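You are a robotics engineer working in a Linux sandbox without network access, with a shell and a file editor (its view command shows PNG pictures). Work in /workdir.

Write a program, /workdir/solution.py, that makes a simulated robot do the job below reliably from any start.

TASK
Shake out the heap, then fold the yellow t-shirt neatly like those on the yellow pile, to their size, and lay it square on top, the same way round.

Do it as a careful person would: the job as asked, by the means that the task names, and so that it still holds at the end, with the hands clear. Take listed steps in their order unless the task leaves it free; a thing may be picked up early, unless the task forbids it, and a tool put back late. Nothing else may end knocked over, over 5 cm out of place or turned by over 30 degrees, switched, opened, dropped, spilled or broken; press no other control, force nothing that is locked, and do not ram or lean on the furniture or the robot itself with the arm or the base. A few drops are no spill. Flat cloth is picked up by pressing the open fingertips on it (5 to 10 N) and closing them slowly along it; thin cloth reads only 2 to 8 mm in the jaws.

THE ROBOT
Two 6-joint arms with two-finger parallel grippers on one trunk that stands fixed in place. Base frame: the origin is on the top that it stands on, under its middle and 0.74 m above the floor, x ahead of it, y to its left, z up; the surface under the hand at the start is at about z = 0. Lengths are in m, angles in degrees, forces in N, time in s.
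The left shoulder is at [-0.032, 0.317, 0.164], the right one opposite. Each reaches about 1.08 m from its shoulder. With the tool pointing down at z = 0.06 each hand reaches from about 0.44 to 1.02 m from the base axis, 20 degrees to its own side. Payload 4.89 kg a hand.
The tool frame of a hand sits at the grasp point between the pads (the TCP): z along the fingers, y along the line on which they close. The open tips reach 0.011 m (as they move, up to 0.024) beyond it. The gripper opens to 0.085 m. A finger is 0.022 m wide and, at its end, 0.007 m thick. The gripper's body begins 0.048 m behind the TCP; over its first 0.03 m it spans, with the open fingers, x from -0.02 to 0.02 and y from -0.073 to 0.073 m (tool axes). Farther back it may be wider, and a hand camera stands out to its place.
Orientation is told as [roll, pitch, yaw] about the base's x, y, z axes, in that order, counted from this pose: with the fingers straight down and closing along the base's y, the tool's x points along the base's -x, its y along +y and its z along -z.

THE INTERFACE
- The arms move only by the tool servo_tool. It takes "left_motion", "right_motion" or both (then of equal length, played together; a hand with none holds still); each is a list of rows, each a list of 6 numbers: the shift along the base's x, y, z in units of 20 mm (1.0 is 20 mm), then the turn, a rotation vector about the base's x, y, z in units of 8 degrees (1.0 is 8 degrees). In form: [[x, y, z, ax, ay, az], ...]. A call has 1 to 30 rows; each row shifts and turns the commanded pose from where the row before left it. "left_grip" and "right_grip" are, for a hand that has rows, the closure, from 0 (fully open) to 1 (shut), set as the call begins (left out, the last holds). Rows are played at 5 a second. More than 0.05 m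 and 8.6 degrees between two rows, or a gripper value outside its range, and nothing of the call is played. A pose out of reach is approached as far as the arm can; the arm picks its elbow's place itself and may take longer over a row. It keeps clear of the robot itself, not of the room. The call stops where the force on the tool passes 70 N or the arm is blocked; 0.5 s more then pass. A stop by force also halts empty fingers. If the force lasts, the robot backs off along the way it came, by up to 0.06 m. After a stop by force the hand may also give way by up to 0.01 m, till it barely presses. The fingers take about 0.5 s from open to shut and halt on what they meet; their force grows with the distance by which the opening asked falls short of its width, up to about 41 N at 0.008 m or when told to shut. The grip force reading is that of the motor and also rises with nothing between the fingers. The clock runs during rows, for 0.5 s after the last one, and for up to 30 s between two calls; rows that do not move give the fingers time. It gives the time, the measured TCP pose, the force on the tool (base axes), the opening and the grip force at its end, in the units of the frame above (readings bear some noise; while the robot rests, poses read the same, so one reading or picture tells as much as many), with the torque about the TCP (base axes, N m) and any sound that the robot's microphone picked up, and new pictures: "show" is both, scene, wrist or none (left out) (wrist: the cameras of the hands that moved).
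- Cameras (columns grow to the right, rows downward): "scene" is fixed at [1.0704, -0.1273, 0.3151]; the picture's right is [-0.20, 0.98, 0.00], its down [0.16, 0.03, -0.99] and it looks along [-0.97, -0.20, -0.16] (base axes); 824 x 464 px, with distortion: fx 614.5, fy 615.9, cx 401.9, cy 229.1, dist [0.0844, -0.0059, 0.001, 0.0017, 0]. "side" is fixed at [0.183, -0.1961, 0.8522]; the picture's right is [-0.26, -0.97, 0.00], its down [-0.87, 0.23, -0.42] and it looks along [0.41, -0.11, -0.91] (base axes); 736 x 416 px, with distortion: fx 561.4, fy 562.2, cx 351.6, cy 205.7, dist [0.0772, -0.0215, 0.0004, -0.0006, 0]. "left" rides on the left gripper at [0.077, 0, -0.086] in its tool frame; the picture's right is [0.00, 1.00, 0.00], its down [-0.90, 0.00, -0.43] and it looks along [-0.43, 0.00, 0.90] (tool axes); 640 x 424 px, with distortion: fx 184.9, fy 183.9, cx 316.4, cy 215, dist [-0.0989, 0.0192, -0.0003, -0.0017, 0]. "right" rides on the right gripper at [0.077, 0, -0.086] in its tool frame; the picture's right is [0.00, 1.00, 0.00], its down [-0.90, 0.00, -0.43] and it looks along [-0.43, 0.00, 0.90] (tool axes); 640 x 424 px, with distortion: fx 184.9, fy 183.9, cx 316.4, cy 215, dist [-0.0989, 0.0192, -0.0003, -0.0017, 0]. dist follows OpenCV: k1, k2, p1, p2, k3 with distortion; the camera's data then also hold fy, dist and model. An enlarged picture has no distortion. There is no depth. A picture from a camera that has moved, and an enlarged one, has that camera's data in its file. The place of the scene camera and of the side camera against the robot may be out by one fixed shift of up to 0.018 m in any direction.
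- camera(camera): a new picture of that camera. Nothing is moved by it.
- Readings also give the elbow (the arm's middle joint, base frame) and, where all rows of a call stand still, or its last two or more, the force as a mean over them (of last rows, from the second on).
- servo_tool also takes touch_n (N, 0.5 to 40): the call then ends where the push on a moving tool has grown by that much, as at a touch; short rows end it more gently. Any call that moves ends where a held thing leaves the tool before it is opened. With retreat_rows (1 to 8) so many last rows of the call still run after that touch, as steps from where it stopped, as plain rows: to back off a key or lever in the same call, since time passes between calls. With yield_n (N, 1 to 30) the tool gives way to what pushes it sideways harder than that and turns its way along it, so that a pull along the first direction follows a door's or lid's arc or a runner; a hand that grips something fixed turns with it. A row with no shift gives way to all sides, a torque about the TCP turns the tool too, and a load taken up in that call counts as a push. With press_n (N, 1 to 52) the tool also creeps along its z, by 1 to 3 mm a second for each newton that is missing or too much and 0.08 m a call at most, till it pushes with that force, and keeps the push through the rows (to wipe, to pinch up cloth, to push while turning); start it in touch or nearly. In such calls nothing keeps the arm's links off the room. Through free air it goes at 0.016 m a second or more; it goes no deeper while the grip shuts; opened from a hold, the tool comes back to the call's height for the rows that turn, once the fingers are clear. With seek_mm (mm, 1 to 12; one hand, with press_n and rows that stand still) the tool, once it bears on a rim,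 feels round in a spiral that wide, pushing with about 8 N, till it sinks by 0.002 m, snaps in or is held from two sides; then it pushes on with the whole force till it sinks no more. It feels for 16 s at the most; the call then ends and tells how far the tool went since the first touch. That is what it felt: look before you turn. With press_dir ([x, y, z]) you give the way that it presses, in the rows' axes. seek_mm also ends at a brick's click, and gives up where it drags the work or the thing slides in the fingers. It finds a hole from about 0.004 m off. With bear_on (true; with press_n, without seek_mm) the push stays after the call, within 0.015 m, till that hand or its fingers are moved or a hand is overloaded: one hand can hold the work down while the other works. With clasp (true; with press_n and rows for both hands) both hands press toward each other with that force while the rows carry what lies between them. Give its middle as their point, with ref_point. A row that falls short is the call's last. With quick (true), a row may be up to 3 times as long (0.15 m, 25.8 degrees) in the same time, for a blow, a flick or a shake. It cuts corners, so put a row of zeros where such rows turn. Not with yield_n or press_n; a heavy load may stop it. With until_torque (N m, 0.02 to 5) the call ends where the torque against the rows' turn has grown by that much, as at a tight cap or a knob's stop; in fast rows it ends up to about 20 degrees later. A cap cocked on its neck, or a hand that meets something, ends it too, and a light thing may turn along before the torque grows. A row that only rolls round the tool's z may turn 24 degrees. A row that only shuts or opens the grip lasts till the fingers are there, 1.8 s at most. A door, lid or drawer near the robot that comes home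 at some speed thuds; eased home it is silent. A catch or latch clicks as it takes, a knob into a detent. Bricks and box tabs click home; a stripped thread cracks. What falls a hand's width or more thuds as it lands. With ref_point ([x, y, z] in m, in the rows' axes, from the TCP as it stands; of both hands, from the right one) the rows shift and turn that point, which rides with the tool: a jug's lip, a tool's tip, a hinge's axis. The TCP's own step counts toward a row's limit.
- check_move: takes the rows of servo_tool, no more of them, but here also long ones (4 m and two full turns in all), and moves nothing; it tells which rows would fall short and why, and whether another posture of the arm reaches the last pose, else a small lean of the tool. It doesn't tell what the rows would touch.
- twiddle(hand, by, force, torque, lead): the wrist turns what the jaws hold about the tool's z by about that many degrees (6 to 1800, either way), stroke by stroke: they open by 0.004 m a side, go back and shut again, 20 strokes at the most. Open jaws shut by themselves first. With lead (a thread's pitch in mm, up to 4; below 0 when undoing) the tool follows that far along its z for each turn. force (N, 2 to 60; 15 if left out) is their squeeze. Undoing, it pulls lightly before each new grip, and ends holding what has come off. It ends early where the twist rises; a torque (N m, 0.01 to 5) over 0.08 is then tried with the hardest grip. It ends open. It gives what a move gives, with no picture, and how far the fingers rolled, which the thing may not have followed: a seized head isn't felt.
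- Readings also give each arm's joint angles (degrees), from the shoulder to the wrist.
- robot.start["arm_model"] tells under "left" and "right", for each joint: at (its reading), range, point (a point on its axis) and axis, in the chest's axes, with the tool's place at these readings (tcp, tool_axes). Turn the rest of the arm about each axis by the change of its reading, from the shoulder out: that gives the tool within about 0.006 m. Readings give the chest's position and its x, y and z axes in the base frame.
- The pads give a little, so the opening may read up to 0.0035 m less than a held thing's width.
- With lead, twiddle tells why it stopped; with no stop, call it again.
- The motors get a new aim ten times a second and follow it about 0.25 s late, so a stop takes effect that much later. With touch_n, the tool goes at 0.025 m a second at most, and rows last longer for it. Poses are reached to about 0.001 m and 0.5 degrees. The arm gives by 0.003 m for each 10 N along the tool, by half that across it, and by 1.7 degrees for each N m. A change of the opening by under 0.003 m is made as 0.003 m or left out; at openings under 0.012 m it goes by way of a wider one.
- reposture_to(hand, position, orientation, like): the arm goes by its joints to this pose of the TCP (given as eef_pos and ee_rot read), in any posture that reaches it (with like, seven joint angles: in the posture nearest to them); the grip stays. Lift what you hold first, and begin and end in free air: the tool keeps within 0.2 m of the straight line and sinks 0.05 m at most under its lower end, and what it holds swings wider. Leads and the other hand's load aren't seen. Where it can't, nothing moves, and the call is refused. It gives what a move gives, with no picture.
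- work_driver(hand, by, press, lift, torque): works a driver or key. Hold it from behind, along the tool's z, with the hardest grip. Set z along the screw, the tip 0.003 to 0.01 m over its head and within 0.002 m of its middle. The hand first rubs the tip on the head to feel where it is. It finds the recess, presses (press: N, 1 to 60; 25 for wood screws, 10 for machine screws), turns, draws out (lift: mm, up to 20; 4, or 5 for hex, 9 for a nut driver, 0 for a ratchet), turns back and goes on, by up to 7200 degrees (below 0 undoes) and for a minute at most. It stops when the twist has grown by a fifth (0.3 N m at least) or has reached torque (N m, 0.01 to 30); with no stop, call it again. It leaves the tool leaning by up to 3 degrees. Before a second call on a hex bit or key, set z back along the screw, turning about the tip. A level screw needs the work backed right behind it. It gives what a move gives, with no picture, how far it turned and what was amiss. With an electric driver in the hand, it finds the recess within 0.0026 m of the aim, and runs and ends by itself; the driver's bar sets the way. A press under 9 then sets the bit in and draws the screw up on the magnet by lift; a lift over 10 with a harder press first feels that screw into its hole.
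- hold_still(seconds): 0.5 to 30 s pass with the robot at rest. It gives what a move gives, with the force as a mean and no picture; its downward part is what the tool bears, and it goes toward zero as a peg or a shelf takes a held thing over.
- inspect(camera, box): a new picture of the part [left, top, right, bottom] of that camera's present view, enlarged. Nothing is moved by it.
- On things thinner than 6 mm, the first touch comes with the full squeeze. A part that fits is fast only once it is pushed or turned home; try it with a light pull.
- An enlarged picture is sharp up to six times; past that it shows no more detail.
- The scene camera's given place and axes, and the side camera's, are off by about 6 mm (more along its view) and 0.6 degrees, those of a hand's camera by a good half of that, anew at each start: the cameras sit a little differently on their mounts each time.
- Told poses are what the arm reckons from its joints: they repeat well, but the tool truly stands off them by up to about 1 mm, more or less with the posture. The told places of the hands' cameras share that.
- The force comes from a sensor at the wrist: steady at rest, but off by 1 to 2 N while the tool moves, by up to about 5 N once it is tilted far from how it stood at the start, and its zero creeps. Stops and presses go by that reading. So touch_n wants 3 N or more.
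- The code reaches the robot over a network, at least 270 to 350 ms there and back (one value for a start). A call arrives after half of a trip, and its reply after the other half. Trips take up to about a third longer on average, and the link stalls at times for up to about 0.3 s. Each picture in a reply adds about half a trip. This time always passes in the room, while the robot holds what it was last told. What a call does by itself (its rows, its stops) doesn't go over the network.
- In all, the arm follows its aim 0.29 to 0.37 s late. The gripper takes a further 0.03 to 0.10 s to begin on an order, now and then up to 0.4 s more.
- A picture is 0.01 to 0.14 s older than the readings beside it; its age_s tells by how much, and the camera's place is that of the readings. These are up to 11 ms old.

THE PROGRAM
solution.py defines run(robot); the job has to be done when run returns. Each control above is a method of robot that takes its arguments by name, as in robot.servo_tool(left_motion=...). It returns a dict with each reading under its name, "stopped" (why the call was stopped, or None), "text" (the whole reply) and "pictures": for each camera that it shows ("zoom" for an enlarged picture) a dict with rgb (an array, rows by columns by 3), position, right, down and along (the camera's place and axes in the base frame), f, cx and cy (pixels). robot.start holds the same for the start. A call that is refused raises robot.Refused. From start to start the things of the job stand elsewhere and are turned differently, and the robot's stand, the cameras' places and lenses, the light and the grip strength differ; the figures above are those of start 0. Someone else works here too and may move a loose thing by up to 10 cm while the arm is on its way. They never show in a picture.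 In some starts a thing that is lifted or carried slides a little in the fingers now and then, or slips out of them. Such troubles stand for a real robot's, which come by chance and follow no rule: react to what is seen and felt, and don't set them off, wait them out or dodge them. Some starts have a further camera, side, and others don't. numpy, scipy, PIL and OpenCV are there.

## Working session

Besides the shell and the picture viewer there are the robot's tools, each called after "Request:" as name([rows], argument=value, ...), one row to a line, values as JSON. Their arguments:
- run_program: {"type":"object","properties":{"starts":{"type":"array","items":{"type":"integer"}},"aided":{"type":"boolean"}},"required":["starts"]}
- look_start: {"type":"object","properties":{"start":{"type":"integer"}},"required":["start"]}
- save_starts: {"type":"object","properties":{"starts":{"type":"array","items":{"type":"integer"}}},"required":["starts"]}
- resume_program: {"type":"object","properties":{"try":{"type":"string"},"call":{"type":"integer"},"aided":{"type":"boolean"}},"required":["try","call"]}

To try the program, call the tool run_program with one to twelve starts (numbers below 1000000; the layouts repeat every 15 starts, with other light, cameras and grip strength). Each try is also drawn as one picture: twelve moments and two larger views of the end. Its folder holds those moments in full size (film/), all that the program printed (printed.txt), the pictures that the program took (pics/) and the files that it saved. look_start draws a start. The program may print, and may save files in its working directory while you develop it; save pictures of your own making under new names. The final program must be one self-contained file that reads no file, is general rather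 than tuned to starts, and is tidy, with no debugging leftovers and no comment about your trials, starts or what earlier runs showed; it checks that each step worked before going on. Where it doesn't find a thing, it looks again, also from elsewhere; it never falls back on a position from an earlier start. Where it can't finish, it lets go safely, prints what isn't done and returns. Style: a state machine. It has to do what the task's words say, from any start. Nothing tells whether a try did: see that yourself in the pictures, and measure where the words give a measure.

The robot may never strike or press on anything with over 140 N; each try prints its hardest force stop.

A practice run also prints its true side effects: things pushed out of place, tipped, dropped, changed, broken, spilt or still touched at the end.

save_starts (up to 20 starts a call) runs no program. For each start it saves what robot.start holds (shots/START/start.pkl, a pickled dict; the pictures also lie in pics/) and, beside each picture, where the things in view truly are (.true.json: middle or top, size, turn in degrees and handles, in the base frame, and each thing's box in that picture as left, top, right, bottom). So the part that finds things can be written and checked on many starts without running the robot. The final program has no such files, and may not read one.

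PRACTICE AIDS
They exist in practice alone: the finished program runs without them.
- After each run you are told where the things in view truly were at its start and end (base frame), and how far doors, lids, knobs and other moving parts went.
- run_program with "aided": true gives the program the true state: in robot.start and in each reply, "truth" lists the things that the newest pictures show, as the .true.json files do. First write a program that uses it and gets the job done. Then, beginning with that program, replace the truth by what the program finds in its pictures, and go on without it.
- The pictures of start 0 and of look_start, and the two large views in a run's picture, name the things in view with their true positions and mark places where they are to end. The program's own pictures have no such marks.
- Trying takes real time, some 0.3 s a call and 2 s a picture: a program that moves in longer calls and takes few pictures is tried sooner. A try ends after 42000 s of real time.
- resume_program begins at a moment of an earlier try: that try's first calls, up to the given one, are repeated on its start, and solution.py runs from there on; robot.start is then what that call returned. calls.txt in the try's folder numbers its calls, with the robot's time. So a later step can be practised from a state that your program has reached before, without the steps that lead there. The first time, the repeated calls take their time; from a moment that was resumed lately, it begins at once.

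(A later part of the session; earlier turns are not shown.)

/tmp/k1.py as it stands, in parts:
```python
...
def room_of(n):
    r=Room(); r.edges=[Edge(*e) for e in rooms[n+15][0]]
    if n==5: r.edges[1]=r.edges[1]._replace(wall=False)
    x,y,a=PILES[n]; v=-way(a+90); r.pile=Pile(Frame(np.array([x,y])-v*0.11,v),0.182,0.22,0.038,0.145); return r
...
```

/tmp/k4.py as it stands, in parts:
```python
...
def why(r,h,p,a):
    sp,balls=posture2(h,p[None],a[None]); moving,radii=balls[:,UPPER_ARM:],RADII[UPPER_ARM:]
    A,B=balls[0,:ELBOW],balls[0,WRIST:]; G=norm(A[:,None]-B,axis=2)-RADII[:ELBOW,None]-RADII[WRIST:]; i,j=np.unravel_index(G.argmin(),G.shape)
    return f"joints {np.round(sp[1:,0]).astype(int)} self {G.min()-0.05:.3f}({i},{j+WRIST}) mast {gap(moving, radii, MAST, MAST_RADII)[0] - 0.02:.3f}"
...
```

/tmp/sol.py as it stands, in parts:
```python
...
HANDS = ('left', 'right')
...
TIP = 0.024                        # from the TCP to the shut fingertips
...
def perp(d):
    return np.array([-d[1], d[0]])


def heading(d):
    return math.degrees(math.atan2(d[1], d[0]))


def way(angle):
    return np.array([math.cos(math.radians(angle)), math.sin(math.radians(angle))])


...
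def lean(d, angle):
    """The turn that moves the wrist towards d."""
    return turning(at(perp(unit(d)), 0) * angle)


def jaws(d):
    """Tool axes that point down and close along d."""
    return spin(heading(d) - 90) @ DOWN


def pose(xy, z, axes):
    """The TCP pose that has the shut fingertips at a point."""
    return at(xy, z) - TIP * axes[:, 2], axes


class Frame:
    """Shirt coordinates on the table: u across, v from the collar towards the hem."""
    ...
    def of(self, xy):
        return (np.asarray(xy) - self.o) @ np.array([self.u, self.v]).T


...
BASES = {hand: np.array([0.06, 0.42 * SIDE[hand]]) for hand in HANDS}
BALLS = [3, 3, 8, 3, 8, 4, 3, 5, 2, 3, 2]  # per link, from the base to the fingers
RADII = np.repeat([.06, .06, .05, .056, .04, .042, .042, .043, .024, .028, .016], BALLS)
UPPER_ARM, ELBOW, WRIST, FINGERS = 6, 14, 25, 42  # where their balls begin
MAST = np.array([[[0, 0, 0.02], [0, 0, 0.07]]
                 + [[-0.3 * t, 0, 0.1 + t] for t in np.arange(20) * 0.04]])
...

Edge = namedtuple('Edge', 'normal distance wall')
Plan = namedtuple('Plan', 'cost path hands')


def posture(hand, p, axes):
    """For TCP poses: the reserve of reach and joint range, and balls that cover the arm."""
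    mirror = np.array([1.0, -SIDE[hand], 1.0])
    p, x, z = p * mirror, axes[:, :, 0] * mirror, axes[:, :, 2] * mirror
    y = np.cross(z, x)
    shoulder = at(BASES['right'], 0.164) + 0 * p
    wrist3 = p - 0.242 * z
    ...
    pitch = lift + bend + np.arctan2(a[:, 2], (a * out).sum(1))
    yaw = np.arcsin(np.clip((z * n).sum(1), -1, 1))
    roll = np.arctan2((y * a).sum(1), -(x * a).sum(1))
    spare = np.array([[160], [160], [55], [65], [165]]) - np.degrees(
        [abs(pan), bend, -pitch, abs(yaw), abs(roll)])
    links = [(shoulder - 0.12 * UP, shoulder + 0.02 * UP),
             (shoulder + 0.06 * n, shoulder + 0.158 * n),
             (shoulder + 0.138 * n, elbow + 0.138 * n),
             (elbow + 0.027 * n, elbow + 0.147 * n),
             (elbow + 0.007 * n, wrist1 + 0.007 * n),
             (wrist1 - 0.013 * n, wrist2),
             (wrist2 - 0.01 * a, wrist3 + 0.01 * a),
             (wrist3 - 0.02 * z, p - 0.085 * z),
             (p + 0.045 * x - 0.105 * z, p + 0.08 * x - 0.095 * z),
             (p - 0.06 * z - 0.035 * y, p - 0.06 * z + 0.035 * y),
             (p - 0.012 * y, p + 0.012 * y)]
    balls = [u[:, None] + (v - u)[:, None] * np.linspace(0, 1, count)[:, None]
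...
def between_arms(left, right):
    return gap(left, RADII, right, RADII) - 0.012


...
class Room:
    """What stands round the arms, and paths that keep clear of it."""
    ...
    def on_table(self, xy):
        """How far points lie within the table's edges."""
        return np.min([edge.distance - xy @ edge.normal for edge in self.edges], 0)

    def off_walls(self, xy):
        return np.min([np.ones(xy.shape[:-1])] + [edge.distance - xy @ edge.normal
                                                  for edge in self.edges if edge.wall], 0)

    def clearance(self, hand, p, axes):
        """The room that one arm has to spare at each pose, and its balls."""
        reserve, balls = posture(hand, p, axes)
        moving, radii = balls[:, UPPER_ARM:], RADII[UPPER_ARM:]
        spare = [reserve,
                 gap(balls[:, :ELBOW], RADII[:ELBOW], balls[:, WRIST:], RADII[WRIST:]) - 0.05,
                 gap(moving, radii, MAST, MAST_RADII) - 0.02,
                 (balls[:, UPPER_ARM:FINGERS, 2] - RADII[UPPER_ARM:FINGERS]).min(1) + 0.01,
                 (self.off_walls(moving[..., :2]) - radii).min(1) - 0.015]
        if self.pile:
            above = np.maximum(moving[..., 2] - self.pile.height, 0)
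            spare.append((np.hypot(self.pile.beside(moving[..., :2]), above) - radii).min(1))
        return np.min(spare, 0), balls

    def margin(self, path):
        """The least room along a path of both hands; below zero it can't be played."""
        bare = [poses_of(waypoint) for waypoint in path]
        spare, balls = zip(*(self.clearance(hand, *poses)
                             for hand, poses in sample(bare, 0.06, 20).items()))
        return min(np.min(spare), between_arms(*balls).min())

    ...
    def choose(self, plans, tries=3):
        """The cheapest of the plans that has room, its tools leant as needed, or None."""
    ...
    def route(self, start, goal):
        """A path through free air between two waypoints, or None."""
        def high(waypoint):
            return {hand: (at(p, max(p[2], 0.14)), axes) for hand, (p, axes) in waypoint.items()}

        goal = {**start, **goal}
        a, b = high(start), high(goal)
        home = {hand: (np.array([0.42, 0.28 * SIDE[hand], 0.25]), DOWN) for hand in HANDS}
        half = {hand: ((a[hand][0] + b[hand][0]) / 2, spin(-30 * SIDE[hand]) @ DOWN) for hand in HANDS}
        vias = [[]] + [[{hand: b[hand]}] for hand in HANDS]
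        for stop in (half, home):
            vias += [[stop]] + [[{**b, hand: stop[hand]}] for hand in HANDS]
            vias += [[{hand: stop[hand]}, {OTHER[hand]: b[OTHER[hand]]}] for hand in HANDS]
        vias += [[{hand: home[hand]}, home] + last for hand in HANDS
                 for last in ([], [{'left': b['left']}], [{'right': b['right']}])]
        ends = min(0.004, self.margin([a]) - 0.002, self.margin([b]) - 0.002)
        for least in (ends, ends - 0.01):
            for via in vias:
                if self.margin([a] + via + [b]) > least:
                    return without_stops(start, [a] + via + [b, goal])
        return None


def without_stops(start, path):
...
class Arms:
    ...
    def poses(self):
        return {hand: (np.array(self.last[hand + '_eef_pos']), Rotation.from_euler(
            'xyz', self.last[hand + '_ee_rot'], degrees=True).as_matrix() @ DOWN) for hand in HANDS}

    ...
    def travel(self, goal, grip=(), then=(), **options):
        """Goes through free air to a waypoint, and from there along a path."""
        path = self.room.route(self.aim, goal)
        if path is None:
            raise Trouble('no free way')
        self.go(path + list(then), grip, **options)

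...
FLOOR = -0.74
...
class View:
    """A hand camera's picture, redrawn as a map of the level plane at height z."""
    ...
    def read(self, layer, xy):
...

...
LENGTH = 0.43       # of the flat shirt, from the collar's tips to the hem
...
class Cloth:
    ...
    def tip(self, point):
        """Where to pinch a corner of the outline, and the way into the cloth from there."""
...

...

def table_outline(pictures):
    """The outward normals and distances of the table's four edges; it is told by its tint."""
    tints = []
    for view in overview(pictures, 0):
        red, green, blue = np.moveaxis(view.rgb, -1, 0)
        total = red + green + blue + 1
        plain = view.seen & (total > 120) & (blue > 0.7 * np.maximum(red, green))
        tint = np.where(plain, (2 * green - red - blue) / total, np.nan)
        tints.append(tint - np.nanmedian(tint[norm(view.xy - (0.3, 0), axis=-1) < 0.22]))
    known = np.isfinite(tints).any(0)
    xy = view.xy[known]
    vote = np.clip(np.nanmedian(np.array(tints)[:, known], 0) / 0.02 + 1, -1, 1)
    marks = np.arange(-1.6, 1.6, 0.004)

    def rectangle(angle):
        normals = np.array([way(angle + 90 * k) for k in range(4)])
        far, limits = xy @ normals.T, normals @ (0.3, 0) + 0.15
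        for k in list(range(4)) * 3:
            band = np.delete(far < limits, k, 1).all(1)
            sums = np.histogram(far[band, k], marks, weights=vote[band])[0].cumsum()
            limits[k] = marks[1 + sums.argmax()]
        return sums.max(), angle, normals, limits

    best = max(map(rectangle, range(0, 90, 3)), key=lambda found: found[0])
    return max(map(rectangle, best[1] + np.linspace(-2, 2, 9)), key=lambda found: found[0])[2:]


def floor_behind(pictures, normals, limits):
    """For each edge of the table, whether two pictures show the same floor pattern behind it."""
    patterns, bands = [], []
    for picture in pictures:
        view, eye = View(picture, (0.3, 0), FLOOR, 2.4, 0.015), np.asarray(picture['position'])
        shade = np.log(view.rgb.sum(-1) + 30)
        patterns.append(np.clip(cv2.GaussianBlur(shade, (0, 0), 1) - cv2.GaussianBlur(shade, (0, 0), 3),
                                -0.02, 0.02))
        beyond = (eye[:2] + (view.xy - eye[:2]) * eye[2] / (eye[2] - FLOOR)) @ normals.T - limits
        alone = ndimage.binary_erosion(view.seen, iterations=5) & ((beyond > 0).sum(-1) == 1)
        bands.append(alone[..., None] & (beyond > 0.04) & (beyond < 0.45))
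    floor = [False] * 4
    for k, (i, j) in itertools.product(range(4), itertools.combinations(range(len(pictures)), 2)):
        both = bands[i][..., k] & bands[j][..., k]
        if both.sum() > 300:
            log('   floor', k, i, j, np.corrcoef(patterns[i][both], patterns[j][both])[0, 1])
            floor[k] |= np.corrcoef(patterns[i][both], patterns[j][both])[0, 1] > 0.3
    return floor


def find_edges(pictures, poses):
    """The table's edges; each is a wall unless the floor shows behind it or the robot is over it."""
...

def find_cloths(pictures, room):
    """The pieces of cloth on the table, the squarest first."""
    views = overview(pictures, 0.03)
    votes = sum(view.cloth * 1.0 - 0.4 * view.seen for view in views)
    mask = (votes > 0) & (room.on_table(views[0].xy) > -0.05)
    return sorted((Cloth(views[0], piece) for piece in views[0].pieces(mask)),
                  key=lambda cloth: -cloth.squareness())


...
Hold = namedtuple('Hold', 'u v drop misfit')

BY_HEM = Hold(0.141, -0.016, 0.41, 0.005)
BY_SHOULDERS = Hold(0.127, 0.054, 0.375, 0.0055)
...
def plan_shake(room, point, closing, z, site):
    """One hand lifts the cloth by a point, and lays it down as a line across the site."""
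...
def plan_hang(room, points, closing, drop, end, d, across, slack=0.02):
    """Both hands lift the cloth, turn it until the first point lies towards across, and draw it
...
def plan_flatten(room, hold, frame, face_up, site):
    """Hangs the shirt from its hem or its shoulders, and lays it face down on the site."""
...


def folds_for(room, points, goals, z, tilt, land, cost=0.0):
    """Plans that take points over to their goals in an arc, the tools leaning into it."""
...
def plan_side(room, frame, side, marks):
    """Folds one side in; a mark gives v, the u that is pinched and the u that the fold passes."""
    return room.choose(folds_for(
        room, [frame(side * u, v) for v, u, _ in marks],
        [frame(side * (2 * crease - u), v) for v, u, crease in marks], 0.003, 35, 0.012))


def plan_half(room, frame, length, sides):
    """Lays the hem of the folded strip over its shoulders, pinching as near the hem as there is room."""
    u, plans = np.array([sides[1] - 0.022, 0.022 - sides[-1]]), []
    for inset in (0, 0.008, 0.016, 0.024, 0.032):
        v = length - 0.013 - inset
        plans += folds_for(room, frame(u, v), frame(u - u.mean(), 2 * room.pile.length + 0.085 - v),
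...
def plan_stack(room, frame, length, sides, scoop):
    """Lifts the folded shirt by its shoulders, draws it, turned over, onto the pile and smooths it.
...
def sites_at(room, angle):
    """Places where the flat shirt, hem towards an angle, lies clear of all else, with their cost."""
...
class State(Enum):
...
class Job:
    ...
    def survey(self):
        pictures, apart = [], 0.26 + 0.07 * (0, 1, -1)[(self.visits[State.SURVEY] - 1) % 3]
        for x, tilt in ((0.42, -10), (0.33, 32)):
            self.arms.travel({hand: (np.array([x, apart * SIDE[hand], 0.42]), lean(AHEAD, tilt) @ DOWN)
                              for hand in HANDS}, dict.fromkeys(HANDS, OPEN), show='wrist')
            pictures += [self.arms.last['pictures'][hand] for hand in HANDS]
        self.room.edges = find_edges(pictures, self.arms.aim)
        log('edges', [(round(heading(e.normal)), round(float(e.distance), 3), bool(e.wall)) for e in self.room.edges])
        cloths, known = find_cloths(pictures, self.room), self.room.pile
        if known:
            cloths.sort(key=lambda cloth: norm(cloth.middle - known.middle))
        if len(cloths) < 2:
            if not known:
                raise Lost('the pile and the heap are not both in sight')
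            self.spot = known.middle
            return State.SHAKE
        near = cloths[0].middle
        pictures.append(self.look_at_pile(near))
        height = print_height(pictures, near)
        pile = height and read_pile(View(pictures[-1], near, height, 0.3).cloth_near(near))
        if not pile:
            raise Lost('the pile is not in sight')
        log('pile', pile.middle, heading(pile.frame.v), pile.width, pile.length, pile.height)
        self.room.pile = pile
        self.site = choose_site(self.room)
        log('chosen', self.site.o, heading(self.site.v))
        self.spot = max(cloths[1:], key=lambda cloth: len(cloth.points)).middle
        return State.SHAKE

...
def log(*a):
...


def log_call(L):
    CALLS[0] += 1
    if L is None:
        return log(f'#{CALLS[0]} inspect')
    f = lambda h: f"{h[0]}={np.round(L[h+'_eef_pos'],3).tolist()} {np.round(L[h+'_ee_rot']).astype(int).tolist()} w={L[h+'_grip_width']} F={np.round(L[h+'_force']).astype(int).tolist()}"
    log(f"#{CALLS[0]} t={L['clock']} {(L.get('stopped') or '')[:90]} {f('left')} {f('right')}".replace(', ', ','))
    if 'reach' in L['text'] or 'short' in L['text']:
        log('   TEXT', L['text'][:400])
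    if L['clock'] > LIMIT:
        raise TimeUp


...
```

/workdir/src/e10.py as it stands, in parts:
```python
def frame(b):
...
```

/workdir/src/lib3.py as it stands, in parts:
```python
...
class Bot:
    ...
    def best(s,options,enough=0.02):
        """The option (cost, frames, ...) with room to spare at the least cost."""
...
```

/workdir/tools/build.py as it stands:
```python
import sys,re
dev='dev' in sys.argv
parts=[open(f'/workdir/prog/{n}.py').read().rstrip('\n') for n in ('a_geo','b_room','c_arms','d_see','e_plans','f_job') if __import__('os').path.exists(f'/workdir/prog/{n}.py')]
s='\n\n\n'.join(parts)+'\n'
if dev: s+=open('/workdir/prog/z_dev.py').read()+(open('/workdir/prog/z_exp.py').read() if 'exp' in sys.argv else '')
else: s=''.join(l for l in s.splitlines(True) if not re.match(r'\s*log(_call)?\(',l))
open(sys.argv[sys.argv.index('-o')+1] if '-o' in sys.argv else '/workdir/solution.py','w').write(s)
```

```bash
cd /workdir; cp -r prog prog_v1; python - <<'E'
import re
def sub(f,a,b,n=1):
    s=open(f).read(); assert s.count(a)>=1,(f,a); open(f,'w').write(s.replace(a,b) if n==0 else s.replace(a,b,n))
B='prog/b_room.py';C='prog/c_arms.py';D='prog/d_see.py';E='prog/e_plans.py';F='prog/f_job.py'
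sub(B,"BALLS = [3, 3, 8, 3, 8,","BALLS = [3, 3, 8, 4, 8,")
sub(B,"= 6, 14, 25, 42","= 6, 14, 26, 43")
sub(B,"(elbow + 0.027 * n, elbow + 0.147 * n)","(elbow - 0.012 * n, elbow + 0.147 * n)")
sub(B,"- radii).min(1) - 0.015]","- radii).min(1) - 0.022]")
sub(B,"""        ends = min(0.004, self.margin([a]) - 0.002, self.margin([b]) - 0.002)
        for least in (ends, ends - 0.01):
            for via in vias:
                if self.margin([a] + via + [b]) > least:
                    return without_stops(start, [a] + via + [b, goal])
        return None
""","""        ends = min(self.margin([a]), self.margin([b])) - 0.002
        margins = []
        for via in vias:
            margins.append(self.margin([a] + via + [b]))
            if margins[-1] > min(ends, 0.035):
                break
        if max(margins) < min(ends, 0.004) - 0.01:
            return None
        return without_stops(start, [a] + vias[np.argmax(margins)] + [b, goal])
""")
# floor test
s=open(D).read()
a=s.index('def table_outline'); b=s.index('def find_cloths')
s=s[:a]+s[a:b].replace('''"""The outward normals and distances of the table's four edges; it is told by its tint."""''','''"""The table's four edges, all taken for walls; the table is told by its tint."""''').replace("""    return max(map(rectangle, best[1] + np.linspace(-2, 2, 9)), key=lambda found: found[0])[2:]
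""","""    best = max(map(rectangle, best[1] + np.linspace(-2, 2, 9)), key=lambda found: found[0])
    return [Edge(normal, limit, True) for normal, limit in zip(*best[2:])]
""")+s[b:]
a=s.index('def floor_behind'); b=s.index('def find_cloths')
s=s[:a]+'''def floor_behind(pictures, edge, edges):
    """Whether two pictures show the same pattern on the floor, running along behind an edge."""
    patterns, bands = [], []
    for picture in pictures:
        view, eye = View(picture, (0.3, 0), FLOOR, 2.4, 0.015), np.asarray(picture['position'])
        slopes = np.gradient(cv2.GaussianBlur(np.log(view.rgb.sum(-1) + 30), (0, 0), 1.5))
        patterns.append(np.clip(np.dstack(slopes) @ perp(edge.normal), -0.01, 0.01))
        xy = eye[:2] + (view.xy - eye[:2]) * eye[2] / (eye[2] - FLOOR)
        bands.append(ndimage.binary_erosion(view.seen, iterations=5)
                     & (sum(edge.beyond(xy) > 0 for edge in edges) == 1)
                     & (0.04 < edge.beyond(xy)) & (edge.beyond(xy) < 0.45))
    for i, j in itertools.combinations(range(len(pictures)), 2):
        both = bands[i] & bands[j]
        log('   floor', heading(edge.normal), i, j, both.sum() > 300 and np.corrcoef(patterns[i][both], patterns[j][both])[0, 1])
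        if both.sum() > 300 and np.corrcoef(patterns[i][both], patterns[j][both])[0, 1] > 0.22:
            return True
    return False


def open_edges(pictures, edges, poses, cloths):
    """The edges; one is no wall if the robot is over it, or cloth is near and the floor shows."""
    robot = np.concatenate([MAST[0]] + [posture(hand, p[None], axes[None])[1][0]
                                        for hand, (p, axes) in poses.items()])

    def free(edge):
        return edge.beyond(robot[:, :2]).max() > 0 or (
            any(edge.beyond(cloth.middle) > -0.25 for cloth in cloths)
            and floor_behind(pictures, edge, edges))

    return [edge._replace(wall=not free(edge)) for edge in edges]


'''+s[b:]
open(D,'w').write(s)
sub(B,"Edge = namedtuple('Edge', 'normal distance wall')\nPlan = namedtuple('Plan', 'cost path hands')\n","""Plan = namedtuple('Plan', 'cost path hands')


class Edge(namedtuple('Edge', 'normal distance wall')):
    \"\"\"An edge of the table.\"\"\"

    def beyond(self, xy):
        return xy @ self.normal - self.distance
""")
sub(B,"return np.min([edge.distance - xy @ edge.normal for edge in self.edges], 0)","return -np.max([edge.beyond(xy) for edge in self.edges], 0)")
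sub(B,"""        return np.min([np.ones(xy.shape[:-1])] + [edge.distance - xy @ edge.normal
                                                  for edge in self.edges if edge.wall], 0)""","""        return np.min([-edge.beyond(xy) + (not edge.wall) for edge in self.edges]
                      + [np.ones(xy.shape[:-1])], 0)""")
sub(D,"""def find_cloths(pictures, room):""","""def find_cloths(pictures, edges):""")
sub(D,"mask = (votes > 0) & (room.on_table(views[0].xy) > -0.05)","mask = (votes > 0) & np.all([edge.beyond(views[0].xy) < 0.05 for edge in edges], 0)")
sub(F,"""        pictures, apart = [], 0.26 + 0.07 * (0, 1, -1)[(self.visits[State.SURVEY] - 1) % 3]
        for x, tilt in ((0.42, -10), (0.33, 32)):
""","""        pictures, apart = [], 0.26 + 0.07 * (0, 1, -1)[(self.visits[State.SURVEY] - 1) % 3]
        if not self.room.edges:  # the elbows come forwards, out of the way of walls yet unknown
            self.arms.travel({hand: (np.array([0.48, *p[1:]]), axes)
                              for hand, (p, axes) in self.arms.aim.items()})
        for x, tilt in ((0.48, 0), (0.34, 32)):
""")
sub(F,"""        self.room.edges = find_edges(pictures, self.arms.aim)
        log('edges', [(round(heading(e.normal)), round(float(e.distance), 3), bool(e.wall)) for e in self.room.edges])
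        cloths, known = find_cloths(pictures, self.room), self.room.pile
        if known:
            cloths.sort(key=lambda cloth: norm(cloth.middle - known.middle))
""","""        known = self.room.pile
        edges = self.room.edges if known else table_outline(pictures)
        cloths = find_cloths(pictures, edges)
        if known:
            cloths.sort(key=lambda cloth: norm(cloth.middle - known.middle))
        else:
            self.room.edges = open_edges(pictures, edges, self.arms.aim, cloths)
        log('edges', [(round(heading(e.normal)), round(float(e.distance), 3), bool(e.wall)) for e in self.room.edges])
""")
sub(E,"BY_HEM = Hold(0.141, -0.016, 0.41, 0.005)","BY_HEM = Hold(0.141, -0.016, 0.41, 0.007)")
sub('prog/z_dev.py',"log('   TEXT', L['text'][:400])","log('   TEXT', [l for l in L['text'].splitlines() if 'reach' in l or 'short' in l])")
E
python tools/build.py dev -o /tmp/sol.py; python /tmp/k1.py 0 7 2 9 2>&1 | cut -c1-200
```

```text
layout 0
   site 0.0257 [ 0.6   -0.106] -138     rehearse None
   site 0.027 [ 0.612 -0.126] -148     rehearse None
   site 0.0276 [ 0.599 -0.129] -158     rehearse 0.0666     rehearse 0.0121     rehearse None
   site 0.0285 [ 0.582 -0.091] -128     rehearse None
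   site 0.0312 [ 0.64  -0.195] -168     rehearse 0.0591     rehearse 0.0012     rehearse None
   site 0.032 [ 0.541 -0.07 ] -118     rehearse None
   site 0.033 [ 0.552 -0.166] -148     rehearse None
   site 0.0333 [ 0.58  -0.155] -168     rehearse 0.0954     rehearse 0.0036     rehearse 0.0126     rehearse 0.0185     rehearse None
   site 0.0337 [ 0.599 -0.199] -158     rehearse None
   site 0.0341 [ 0.53  -0.136] -138     rehearse None
   site 0.0352 [ 0.496 -0.036] -108     rehearse None
   site 0.0361 [ 0.542 -0.096] -148     rehearse None
   site 0.0363 [ 0.645 -0.262] -178     rehearse 0.0946     rehearse 0.0012     rehearse None
   site 0.0364 [ 0.57  -0.225] -168     rehearse None
   site 0.0368 [ 0.529 -0.199] -158     rehearse None
   site 0.0371 [ 0.44  -0.017] -98     rehearse None
   site 0.0372 [ 0.512 -0.091] -128     rehearse None
   site 0.0382 [ 0.382 -0.025] -88     rehearse None
   site 0.0405 [ 0.335 -0.04 ] -78     rehearse None
   site 0.0408 [ 0.643 -0.33 ] 172     rehearse 0.0949     rehearse 0.0023     rehearse None
   site 0.0409 [ 0.555 -0.172] -178     rehearse 0.0955     rehearse 0.0152     rehearse 0.0495     rehearse None
   site 0.0415 [ 0.39  -0.067] -98     rehearse None
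   site 0.0423 [ 0.595 -0.312] -178     rehearse None
   site 0.0438 [ 0.299 -0.061] -68     rehearse Noneno room to fold the shirt 28.0s

layout 7
   site 0.0196 [0.145 0.091] -3     rehearse 0.0054     rehearse 0.0001     rehearse 0.0001     rehearse 0.0001     rehearse 0.0862
   site 0.0222 [0.145 0.021] -3     rehearse 0.0051     rehearse 0.0001     rehearse 0.0001     rehearse 0.0001     rehearse 0.0649
  -> [0.145 0.021] -3 8.2s

layout 2
   site 0.0131 [0.226 0.015] 4     rehearse 0.0056     rehearse 0.0002     rehearse 0.0002     rehearse 0.0002     rehearse 0.0407
   site 0.0139 [0.216 0.102] -6     rehearse 0.004     rehearse 0.0003     rehearse 0.0003     rehearse 0.0003     rehearse 0.0407
  -> [0.216 0.102] -6 7.9s

layout 9
   site 0.016 [0.215 0.071] -3     rehearse 0.0047     rehearse 0.0001     rehearse 0.0001     rehearse 0.0001     rehearse 0.0165
   site 0.0183 [0.215 0.151] -3     rehearse 0.0124     rehearse 0.0001     rehearse 0.0001     rehearse 0.0001     rehearse 0.0433
  -> [0.215 0.071] -3 5.5s
```

```bash
cd /workdir; python - <<'E'
def sub(f,a,b,n=1):
    s=open(f).read(); assert s.count(a)>=1,(f,a); open(f,'w').write(s.replace(a,b) if n==0 else s.replace(a,b,n))
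E_='prog/e_plans.py'
sub(E_,'''    """Folds one side in; a mark gives v, the u that is pinched and the u that the fold passes."""
    return room.choose(folds_for(
        room, [frame(side * u, v) for v, u, _ in marks],
        [frame(side * (2 * crease - u), v) for v, u, crease in marks], 0.003, 35, 0.012))
''','''    """Folds one side in; a mark gives v, the u that is pinched and the u that the fold passes.

    Where both hands have no room, one hand takes the first mark alone.
    """
    def plan(marks, cost):
        return room.choose(folds_for(
            room, [frame(side * u, v) for v, u, _ in marks],
            [frame(side * (2 * crease - u), v) for v, u, crease in marks], 0.003, 35, 0.012, cost))

    return plan(marks, 0) or plan(marks[:1], 0.03)
''')
E
python tools/build.py dev -o /tmp/sol.py
cat > /tmp/k6.py <<'E'
import sys; args=sys.argv[1:]; sys.argv=['x']
exec(open('/tmp/k1.py').read().split("if __name__")[0])
r=room_of(0); r.edges[3]=r.edges[3]._replace(wall=False)
half=0.09; marks=[(0.125,0.22,half),(LENGTH-0.02,0.14,half)]
f=lambda p:'  -  ' if not p else f'{p.cost:.3f}'
for a in map(int,args):
  for cost,site in sites_at(r,a):
    t=time.time()
    ps=[plan_half(r,site,LENGTH,{1:half,-1:half}),plan_side(r,site,1,marks),plan_side(r,site,-1,marks),
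        plan_flatten(r,BY_HEM,Frame(site(0,LENGTH-0.05),site.v),False,site),plan_flatten(r,BY_SHOULDERS,Frame(site(0,0.03),site.v),False,site),plan_stack(r,site,r.pile.length+0.025,{1:half,-1:half},10),
        plan_hang(r,np.array([site(0.23,0.22),site(-0.23,0.22)]),[-site.u,site.u],0.32,site(0,0.11),-site.v,site.u,0.01),plan_shake(r,np.array([0.57,-0.42]),way(180),0.003,site)]
    print(a,site.o.round(3),f'{cost:.3f}','half side side hem sh stack spread shake:',*map(f,ps),f'{time.time()-t:.0f}s',flush=True)
E
(timeout 560 python /tmp/k6.py 132 142 152 162 172 182 192 > /tmp/o1.txt 2>&1 & timeout 560 python /tmp/k6.py -158 -148 -138 -123 -108 -93 -78 -63 > /tmp/o2.txt 2>&1; wait); cat /tmp/o1.txt /tmp/o2.txt
```

```text
132 [ 0.544 -0.4  ] 0.026 half side side hem sh stack spread shake: 0.006 0.003 0.015 0.049 0.008   -     -   0.006 6s
132 [ 0.594 -0.45 ] 0.029 half side side hem sh stack spread shake: 0.014 0.002 0.041   -   0.017   -     -   0.005 7s
132 [ 0.494 -0.45 ] 0.033 half side side hem sh stack spread shake: 0.024 0.004 0.050   -     -     -     -   0.004 6s
142 [ 0.569 -0.402] 0.029 half side side hem sh stack spread shake: 0.040 0.002 0.031   -   0.111   -     -   0.004 7s
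142 [ 0.579 -0.472] 0.038 half side side hem sh stack spread shake: 0.094 0.003 0.031   -   0.015   -     -   0.003 6s
142 [ 0.499 -0.412] 0.038 half side side hem sh stack spread shake: 0.079 0.003 0.023   -     -     -     -   0.004 6s
152 [ 0.59  -0.381] 0.031 half side side hem sh stack spread shake: 0.094 0.002 0.031   -   0.005   -   0.016 0.004 6s
162 [ 0.634 -0.366] 0.033 half side side hem sh stack spread shake: 0.095 0.002 0.050 0.044 0.004   -     -   0.003 7s
162 [ 0.584 -0.316] 0.036 half side side hem sh stack spread shake: 0.095 0.002 0.030   -   0.005   -   0.015 0.004 7s
162 [ 0.514 -0.516] 0.053 half side side hem sh stack spread shake:   -   0.031 0.042   -     -     -     -   0.005 7s
172 [ 0.643 -0.33 ] 0.031 half side side hem sh stack spread shake: 0.095 0.002 0.048 0.019 0.002   -   0.002 0.003 7s
172 [ 0.603 -0.27 ] 0.035 half side side hem sh stack spread shake: 0.095 0.002 0.050   -   0.004   -   0.002 0.004 8s
172 [ 0.603 -0.39 ] 0.044 half side side hem sh stack spread shake:   -   0.004 0.030 0.043 0.006   -     -   0.003 7s
182 [ 0.645 -0.262] 0.028 half side side hem sh stack spread shake: 0.095 0.001 0.010 0.014 0.002   -   0.007 0.003 8s
182 [ 0.555 -0.172] 0.033 half side side hem sh stack spread shake: 0.095 0.015 0.049   -     -     -     -   0.004 8s
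182 [ 0.595 -0.312] 0.034 half side side hem sh stack spread shake:   -   0.005 0.030 0.041 0.005   -     -   0.003 8s
192 [ 0.64  -0.195] 0.025 half side side hem sh stack spread shake: 0.059 0.001 0.010 0.013 0.003   -   0.004 0.003 7s
192 [ 0.58  -0.155] 0.027 half side side hem sh stack spread shake: 0.095 0.004 0.013 0.018 0.005   -   0.003 0.003 8s
192 [ 0.57  -0.225] 0.030 half side side hem sh stack spread shake:   -   0.012 0.047 0.042 0.006   -     -   0.004 9s
-158 [ 0.599 -0.129] 0.024 half side side hem sh stack spread shake: 0.067 0.012 0.031 0.013 0.005   -   0.005 0.003 8s
-158 [ 0.599 -0.199] 0.030 half side side hem sh stack spread shake:   -   0.041 0.031 0.025 0.005   -   0.005 0.003 8s
-158 [ 0.529 -0.199] 0.033 half side side hem sh stack spread shake:   -   0.031 0.031 0.082   -     -     -   0.004 9s
-148 [ 0.612 -0.126] 0.025 half side side hem sh stack spread shake:   -   0.039 0.031 0.005 0.003   -   0.006 0.003 8s
-148 [ 0.552 -0.166] 0.031 half side side hem sh stack spread shake:   -   0.031 0.031 0.055 0.006   -   0.005 0.003 9s
-148 [ 0.542 -0.096] 0.034 half side side hem sh stack spread shake:   -   0.042 0.031 0.025 0.005   -   0.117 0.003 9s
-138 [ 0.6   -0.106] 0.026 half side side hem sh stack spread shake:   -   0.040 0.031 0.014 0.003   -   0.005 0.003 9s
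-138 [ 0.53  -0.136] 0.034 half side side hem sh stack spread shake:   -   0.031 0.031 0.083 0.006   -   0.005 0.003 9s
-138 [ 0.38  -0.196] 0.048 half side side hem sh stack spread shake:   -   0.031 0.032   -     -     -   0.011   -   7s
-123 [ 0.567 -0.08 ] 0.027 half side side hem sh stack spread shake:   -   0.041 0.031 0.014 0.005   -   0.010 0.003 9s
-123 [ 0.497 -0.07 ] 0.036 half side side hem sh stack spread shake:   -   0.031 0.006 0.055 0.006   -   0.009 0.003 10s
-123 [0.237 0.26 ] 0.048 half side side hem sh stack spread shake:   -     -     -     -     -     -     -   0.003 8s
-108 [ 0.496 -0.036] 0.029 half side side hem sh stack spread shake:   -   0.042 0.004 0.013 0.005   -   0.009 0.004 10s
-108 [ 0.446 -0.086] 0.039 half side side hem sh stack spread shake:   -   0.032 0.004 0.052 0.007   -     -   0.003 9s
-108 [ 0.246 -0.086] 0.052 half side side hem sh stack spread shake:   -   0.043 0.032   -     -     -     -     -   8s
-93 [ 0.411 -0.025] 0.029 half side side hem sh stack spread shake:   -   0.032 0.005 0.014 0.007   -   0.018 0.004 9s
-93 [ 0.351 -0.065] 0.034 half side side hem sh stack spread shake:   -   0.033 0.005   -   0.008   -     -   0.004 10s
-78 [ 0.335 -0.04 ] 0.029 half side side hem sh stack spread shake:   -   0.023 0.004 0.007 0.007   -   0.058 0.005 8s
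-78 [ 0.275 -0.08 ] 0.037 half side side hem sh stack spread shake:   -   0.044 0.005   -     -     -     -     -   9s
-63 [ 0.282 -0.068] 0.029 half side side hem sh stack spread shake:   -   0.053 0.004 0.015   -     -     -   0.004 9s
-63 [ 0.212 -0.058] 0.038 half side side hem sh stack spread shake: 0.013 0.042 0.004   -   0.017   -     -     -   8s
```

```bash
cd /workdir; cat /tmp/k4.py; cat /tmp/k3.py
```

```text
import sys,inspect
exec(open('/tmp/k1.py').read().split("if __name__")[0])
src=open('/tmp/sol.py').read(); a=src.index('def posture'); b=src.index('def gap')
exec(src[a:b].replace('def posture','def posture2').replace("return np.minimum(0.805 - span, 0.003 * spare.min(0)),","return np.r_[[0.805-span],spare],"))
def why(r,h,p,a):
    sp,balls=posture2(h,p[None],a[None]); moving,radii=balls[:,UPPER_ARM:],RADII[UPPER_ARM:]
    A,B=balls[0,:ELBOW],balls[0,WRIST:]; G=norm(A[:,None]-B,axis=2)-RADII[:ELBOW,None]-RADII[WRIST:]; i,j=np.unravel_index(G.argmin(),G.shape)
    return f"joints {np.round(sp[1:,0]).astype(int)} self {G.min()-0.05:.3f}({i},{j+WRIST}) mast {gap(moving, radii, MAST, MAST_RADII)[0] - 0.02:.3f}"
if __name__=='__main__':
  for n in map(int,sys.argv[1:]):
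    r=room_of(n); pile=r.pile; d=-pile.frame.v
    for v,z in ((0.243,0.197),(0.188,0.152),(0.148,0.124),(0.107,0.096)):
        for tilt,s in ((0,0),(15,0),(0,30),(15,30),(0,45),(-15,-30)):
            pts=pile.frame(np.array([0.068,-0.068]),v); left=pile.frame.u
            w={h:pose(p,z,lean(d,tilt)@lean(left,s)@jaws(g*d)) for h,p,g in zip(HANDS,pts,(1,-1))}
            bl=[posture(h,w[h][0][None],w[h][1][None])[1] for h in HANDS]
            print(n,v,tilt,s,'R',why(r,'right',*w['right']),'| L',why(r,'left',*w['left'])[-10:],f'between {between_arms(*bl)[0]:.3f}')
import sys
exec(open('/tmp/k1.py').read().split("if __name__")[0])
for n in map(int,sys.argv[1:]):
    r=room_of(n); pile=r.pile; d=-pile.frame.v; t=time.time()
    site=Frame((0.24,0.03),d) if n not in (0,7) else Frame((0.496,-0.026),way(-108)) if n==0 else Frame((0.19,0.1),way(-20))
    pl=plan_stack(r,site,0.236,{1:0.09,-1:0.09},10)
    print('layout',n,pl and round(pl.cost,4),f'{time.time()-t:.1f}s')
    if pl:
        for w in pl.path:
            if w['leg']=='lay' or w is pl.path[0]:
                o=[]
                for h in HANDS:
                    p,a=w[h]; tip=p+TIP*a[:,2]; z=-a[:,2]
                    o.append(f"{h[0]} uv={np.round(pile.frame.of(tip[:2]),3)} z={tip[2]:.3f} tilt={math.degrees(math.atan2(z[:2]@d,z[2])):.0f} side={math.degrees(math.asin(z[:2]@pile.frame.u)):.0f}")
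                print('   ',w['leg'],*o,f'm={r.margin([w]):.3f}')
```

```bash
cd /workdir; cat > /tmp/k7.py <<'E'
import sys; args=sys.argv[1:]; sys.argv=['x']
exec(open('/tmp/k4.py').read().split("\nif __name__")[0])
def wall(r,h,p,a):
    b=posture(h,p[None],a[None])[1][0]; g=r.off_walls(b[UPPER_ARM:,:2])-RADII[UPPER_ARM:]-0.022
    return f'wall {g.min():.3f}({g.argmin()+UPPER_ARM})'
r=room_of(0); r.edges[3]=r.edges[3]._replace(wall=False); pile=r.pile; d=-pile.frame.v
print([(round(heading(e.normal)),round(e.distance,3),e.wall) for e in r.edges])
for v,z in ((0.25,0.26),(0.243,0.2),(0.188,0.155),(0.1,0.1),(0.045,0.07),(-0.015,0.07)):
    for tilt,s in ((-15,0),(0,0),(15,0),(30,0),(45,0)):
        pts=pile.frame(np.array([0.068,-0.068]),v); left=pile.frame.u
        if pts[0][1]<pts[1][1]: pts=pts[::-1]
        for gs in ((1,-1),):
          w={h:pose(p,z,lean(d,tilt)@jaws(g*d)) for h,p,g in zip(HANDS,pts,gs)}
          bl=[posture(h,w[h][0][None],w[h][1][None])[1] for h in HANDS]
          print(v,tilt,'R',why(r,'right',*w['right']),wall(r,'right',*w['right']),'| L',why(r,'left',*w['left']),f'between {between_arms(*bl)[0]:.3f}')
E
python /tmp/k7.py
```

```text
[(46, np.float64(0.388), False), (136, np.float64(0.72), True), (-135, np.float64(0.416), True), (-44, np.float64(0.788), False)]
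0.25 -15 R joints [110  96 130  63  67] self 0.240(13,30) mast 0.163 wall 0.074(6) | L joints [159  38 129  55  35] self 0.092(5,43) mast 0.177 between -0.045
0.25 0 R joints [109  80 152  65  66] self 0.240(13,30) mast 0.180 wall 0.072(6) | L joints [148  35 140  65  21] self 0.118(5,43) mast 0.177 between -0.045
0.25 15 R joints [107  66 173  62  65] self 0.241(12,30) mast 0.202 wall 0.069(6) | L joints [132  33 148  51   6] self 0.142(4,43) mast 0.187 between -0.045
0.25 30 R joints [106  53 196  59  65] self 0.225(11,30) mast 0.187 wall 0.066(6) | L joints [117  31 152  35  -9] self 0.145(2,43) mast 0.202 between -0.045
0.25 45 R joints [104  43 221  55  65] self 0.199(10,30) mast 0.144 wall 0.062(6) | L joints [105  30 149  20  -5] self 0.143(2,43) mast 0.138 between -0.045
0.243 -15 R joints [109  87 139  63  67] self 0.240(13,30) mast 0.163 wall 0.074(6) | L joints [160  29 138  55  34] self 0.064(5,43) mast 0.178 between -0.045
0.243 0 R joints [108  72 160  65  65] self 0.240(13,30) mast 0.178 wall 0.072(6) | L joints [147  27 148  65  20] self 0.094(5,40) mast 0.177 between -0.045
0.243 15 R joints [107  59 182  62  65] self 0.234(12,30) mast 0.196 wall 0.069(6) | L joints [131  24 157  51   4] self 0.115(4,40) mast 0.189 between -0.045
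0.243 30 R joints [106  47 206  59  64] self 0.211(10,30) mast 0.165 wall 0.066(6) | L joints [115  23 161  35 -11] self 0.118(8,30) mast 0.184 between -0.045
0.243 45 R joints [104  37 232  55  65] self 0.182(9,30) mast 0.123 wall 0.062(6) | L joints [103  23 158  21  -3] self 0.116(8,30) mast 0.116 between -0.045
0.188 -15 R joints [109  72 149  63  66] self 0.240(13,30) mast 0.171 wall 0.072(6) | L joints [150  21 146  53  24] self 0.052(5,43) mast 0.176 between -0.045
0.188 0 R joints [108  59 169  65  65] self 0.234(12,30) mast 0.190 wall 0.070(6) | L joints [134  20 156  65   7] self 0.083(5,40) mast 0.185 between -0.045
0.188 15 R joints [106  47 190  62  63] self 0.211(10,30) mast 0.168 wall 0.066(6) | L joints [118  20 163  50  -9] self 0.104(8,30) mast 0.175 between -0.045
0.188 30 R joints [104  36 214  58  63] self 0.176(9,30) mast 0.125 wall 0.062(6) | L joints [103  22 163  35  -5] self 0.110(8,30) mast 0.120 between -0.045
0.188 45 R joints [102  27 241  54  64] self 0.143(9,30) mast 0.092 wall 0.057(6) | L joints [ 93  24 157  23  11] self 0.121(8,30) mast 0.054 between -0.045
0.1 -15 R joints [107  54 160  62  64] self 0.225(11,30) mast 0.141 wall 0.069(6) | L joints [129  13 163  51   3] self 0.065(5,37) mast 0.109 between -0.045
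0.1 0 R joints [106  42 179  65  63] self 0.196(10,30) mast 0.128 wall 0.065(6) | L joints [113  16 171  65 -14] self 0.079(8,30) mast 0.095 between -0.045
0.1 15 R joints [103  32 200  61  61] self 0.155(9,30) mast 0.108 wall 0.060(6) | L joints [ 99  20 172  50  -1] self 0.098(8,30) mast 0.072 between -0.045
0.1 30 R joints [101  22 225  57  60] self 0.111(8,30) mast 0.089 wall 0.054(6) | L joints [ 88  24 167  38  12] self 0.123(8,30) mast 0.025 between -0.045
0.1 45 R joints [ 98  14 255  51  60] self 0.076(8,30) mast 0.066 wall 0.047(6) | L joints [ 80  29 158  28  26] self 0.146(9,30) mast -0.041 between -0.045
0.045 -15 R joints [106  44 166  62  63] self 0.200(10,30) mast 0.092 wall 0.066(6) | L joints [116  11 178  50 -11] self 0.053(8,30) mast 0.049 between -0.045
0.045 0 R joints [104  33 185  65  61] self 0.161(9,30) mast 0.078 wall 0.061(6) | L joints [101  16 181  65  -4] self 0.078(8,30) mast 0.034 between -0.045
0.045 15 R joints [101  23 206  61  59] self 0.115(8,30) mast 0.061 wall 0.046(17) | L joints [ 89  22 178  51   9] self 0.109(8,30) mast 0.010 between -0.045
0.045 30 R joints [ 98  14 232  55  57] self 0.069(8,30) mast 0.039 wall 0.047(6) | L joints [ 80  28 169  40  21] self 0.140(9,30) mast -0.035 between -0.045
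0.045 45 R joints [ 94   8 265  48  57] self 0.034(7,30) mast 0.010 wall 0.037(6) | L joints [ 74  35 157  31  33] self 0.169(9,30) mast -0.065 between -0.045
-0.015 -15 R joints [104  36 167  61  62] self 0.174(9,30) mast 0.053 wall 0.062(6) | L joints [103  14 186  50  -6] self 0.067(8,30) mast -0.009 between -0.045
-0.015 0 R joints [102  26 185  65  59] self 0.132(9,30) mast 0.045 wall 0.019(17) | L joints [ 91  21 184  65   6] self 0.103(8,30) mast -0.016 between -0.045
-0.015 15 R joints [ 98  16 205  60  56] self 0.081(8,30) mast 0.020 wall -0.013(17) | L joints [ 81  28 176  52  17] self 0.139(9,30) mast -0.036 between -0.045
-0.015 30 R joints [ 93   8 231  53  53] self 0.032(7,30) mast -0.002 wall 0.001(17) | L joints [ 73  35 165  42  28] self 0.172(9,30) mast -0.063 between -0.045
-0.015 45 R joints [ 87   2 266  44  52] self -0.003(7,30) mast -0.018 wall 0.024(6) | L joints [ 68  43 152  34  39] self 0.199(10,30) mast -0.078 between -0.045
```

```bash
cd /workdir; cat > /tmp/k8.py <<'E'
import sys; args=sys.argv[1:]; sys.argv=['x']
exec(open('/tmp/k4.py').read().split("\nif __name__")[0])
def wall(r,h,p,a):
    b=posture(h,p[None],a[None])[1][0]; g=r.off_walls(b[UPPER_ARM:,:2])-RADII[UPPER_ARM:]-0.022
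    return f'wall {g.min():.3f}({g.argmin()+UPPER_ARM})'
n=int(args[0]); r=room_of(n)
if n==0: r.edges[3]=r.edges[3]._replace(wall=False)
pile=r.pile; d=-pile.frame.v
site=Frame((float(args[1]),float(args[2])),way(float(args[3])))
got=[]; old=Room.ease
def ease(self,path):
    c,p=old(self,path); got.append((c,p)); return c,p
Room.ease=ease
print(plan_stack(r,site,0.236,{1:0.09,-1:0.09},10) is not None,[round(c,3) for c,p in got])
c,path=min(got,key=lambda g:g[0])
for w0,w in zip([path[0]]+path,path):
    o=[]
    for h in HANDS:
        p,a=w[h]; tip=p+TIP*a[:,2]; z=-a[:,2]
        o.append(f"{h[0]} uv={np.round(pile.frame.of(tip[:2]),2)} z={tip[2]:.2f} t={math.degrees(math.atan2(z[:2]@d,z[2])):.0f} s={math.degrees(math.asin(z[:2]@pile.frame.u)):.0f}")
    m=r.margin([w0,w])
    print(w['leg'],*o,f'm={m:.3f}')
    if m<0.004:
        for h in HANDS: print('        ',h,why(r,h,*w[h]),wall(r,h,*w[h]),'reach',posture2(h,w[h][0][None],w[h][1][None])[0][0].round(3))
E
python /tmp/k8.py 0 0.64 -0.195 192
```

```text
False [np.float64(0.12), np.float64(0.135), np.float64(0.242), np.float64(0.12), np.float64(0.135), np.float64(0.241), np.float64(0.238), np.float64(0.264), np.float64(0.272), np.float64(0.238), np.float64(0.265), np.float64(0.273)]
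pinch l uv=[0.44 0.24] z=0.00 t=-9 s=5 r uv=[0.56 0.17] z=0.00 t=-9 s=5 m=0.037
raise l uv=[0.43 0.23] z=0.04 t=0 s=-0 r uv=[0.55 0.16] z=0.04 t=0 s=-0 m=0.037
raise l uv=[0.41 0.19] z=0.07 t=0 s=-0 r uv=[0.53 0.12] z=0.07 t=0 s=-0 m=0.037
raise l uv=[0.38 0.14] z=0.09 t=0 s=-0 r uv=[0.5  0.07] z=0.09 t=0 s=-0 m=0.036
carry l uv=[0.37 0.13] z=0.15 t=0 s=-0 r uv=[0.49 0.06] z=0.15 t=0 s=-0 m=0.035
carry l uv=[0.36 0.11] z=0.21 t=0 s=-0 r uv=[0.48 0.04] z=0.21 t=0 s=-0 m=0.015
carry l uv=[0.36 0.11] z=0.28 t=0 s=-0 r uv=[0.48 0.04] z=0.28 t=-13 s=7 m=0.015
carry l uv=[0.27 0.13] z=0.27 t=3 s=-1 r uv=[0.4  0.08] z=0.27 t=-11 s=5 m=0.020
carry l uv=[0.19 0.16] z=0.27 t=6 s=-1 r uv=[0.32 0.12] z=0.27 t=-8 s=4 m=0.025
carry l uv=[0.1  0.18] z=0.26 t=9 s=-1 r uv=[0.24 0.16] z=0.26 t=9 s=-1 m=0.028
carry l uv=[0.02 0.21] z=0.26 t=12 s=-1 r uv=[0.15 0.2 ] z=0.26 t=12 s=-1 m=0.028
carry l uv=[-0.07  0.23] z=0.26 t=15 s=-0 r uv=[0.07 0.23] z=0.26 t=15 s=-0 m=0.030
lay l uv=[-0.07  0.23] z=0.20 t=15 s=-0 r uv=[0.07 0.23] z=0.20 t=15 s=-0 m=0.033
lay l uv=[-0.07  0.18] z=0.15 t=15 s=-0 r uv=[0.07 0.18] z=0.15 t=15 s=-0 m=0.032
lay l uv=[-0.07  0.14] z=0.12 t=23 s=-0 r uv=[0.07 0.14] z=0.12 t=23 s=-0 m=0.032
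lay l uv=[-0.07  0.1 ] z=0.10 t=15 s=-0 r uv=[0.07 0.1 ] z=0.10 t=15 s=-0 m=0.032
lay l uv=[-0.07  0.05] z=0.07 t=15 s=0 r uv=[0.07 0.05] z=0.07 t=15 s=0 m=0.014
leave l uv=[-0.07 -0.01] z=0.07 t=-1 s=-13 r uv=[ 0.07 -0.01] z=0.07 t=-1 s=-13 m=-0.011
         left joints [ 87  12 201  60 146] self 0.056(8,30) mast -0.011 wall 0.225(17) reach [0.58]
         right joints [ 94  32 178  53 105] self 0.159(9,30) mast 0.033 wall 0.038(6) reach [0.443]
leave l uv=[-0.07 -0.01] z=0.12 t=-1 s=-13 r uv=[ 0.07 -0.01] z=0.12 t=-1 s=-13 m=-0.011
         left joints [ 87  17 189  60 146] self 0.082(8,30) mast 0.004 wall 0.182(17) reach [0.547]
         right joints [ 94  36 170  53 105] self 0.176(9,30) mast 0.062 wall 0.012(17) reach [0.418]
smooth l uv=[-0.07  0.06] z=0.12 t=0 s=-0 r uv=[0.07 0.06] z=0.12 t=0 s=-0 m=0.004
         left joints [105  19 170  65 158] self 0.072(5,39) mast 0.072 wall 0.183(17) reach [0.527]
         right joints [105  39 177  65  88] self 0.184(10,30) mast 0.113 wall 0.061(17) reach [0.402]
smooth l uv=[-0.07  0.06] z=0.06 t=0 s=-0 r uv=[0.07 0.06] z=0.06 t=0 s=-0 m=0.032
smooth l uv=[-0.07  0.04] z=0.06 t=0 s=-0 r uv=[0.07 0.04] z=0.06 t=0 s=-0 m=0.022
smooth l uv=[-0.07  0.04] z=0.12 t=0 s=-0 r uv=[0.07 0.04] z=0.12 t=0 s=-0 m=0.022
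```

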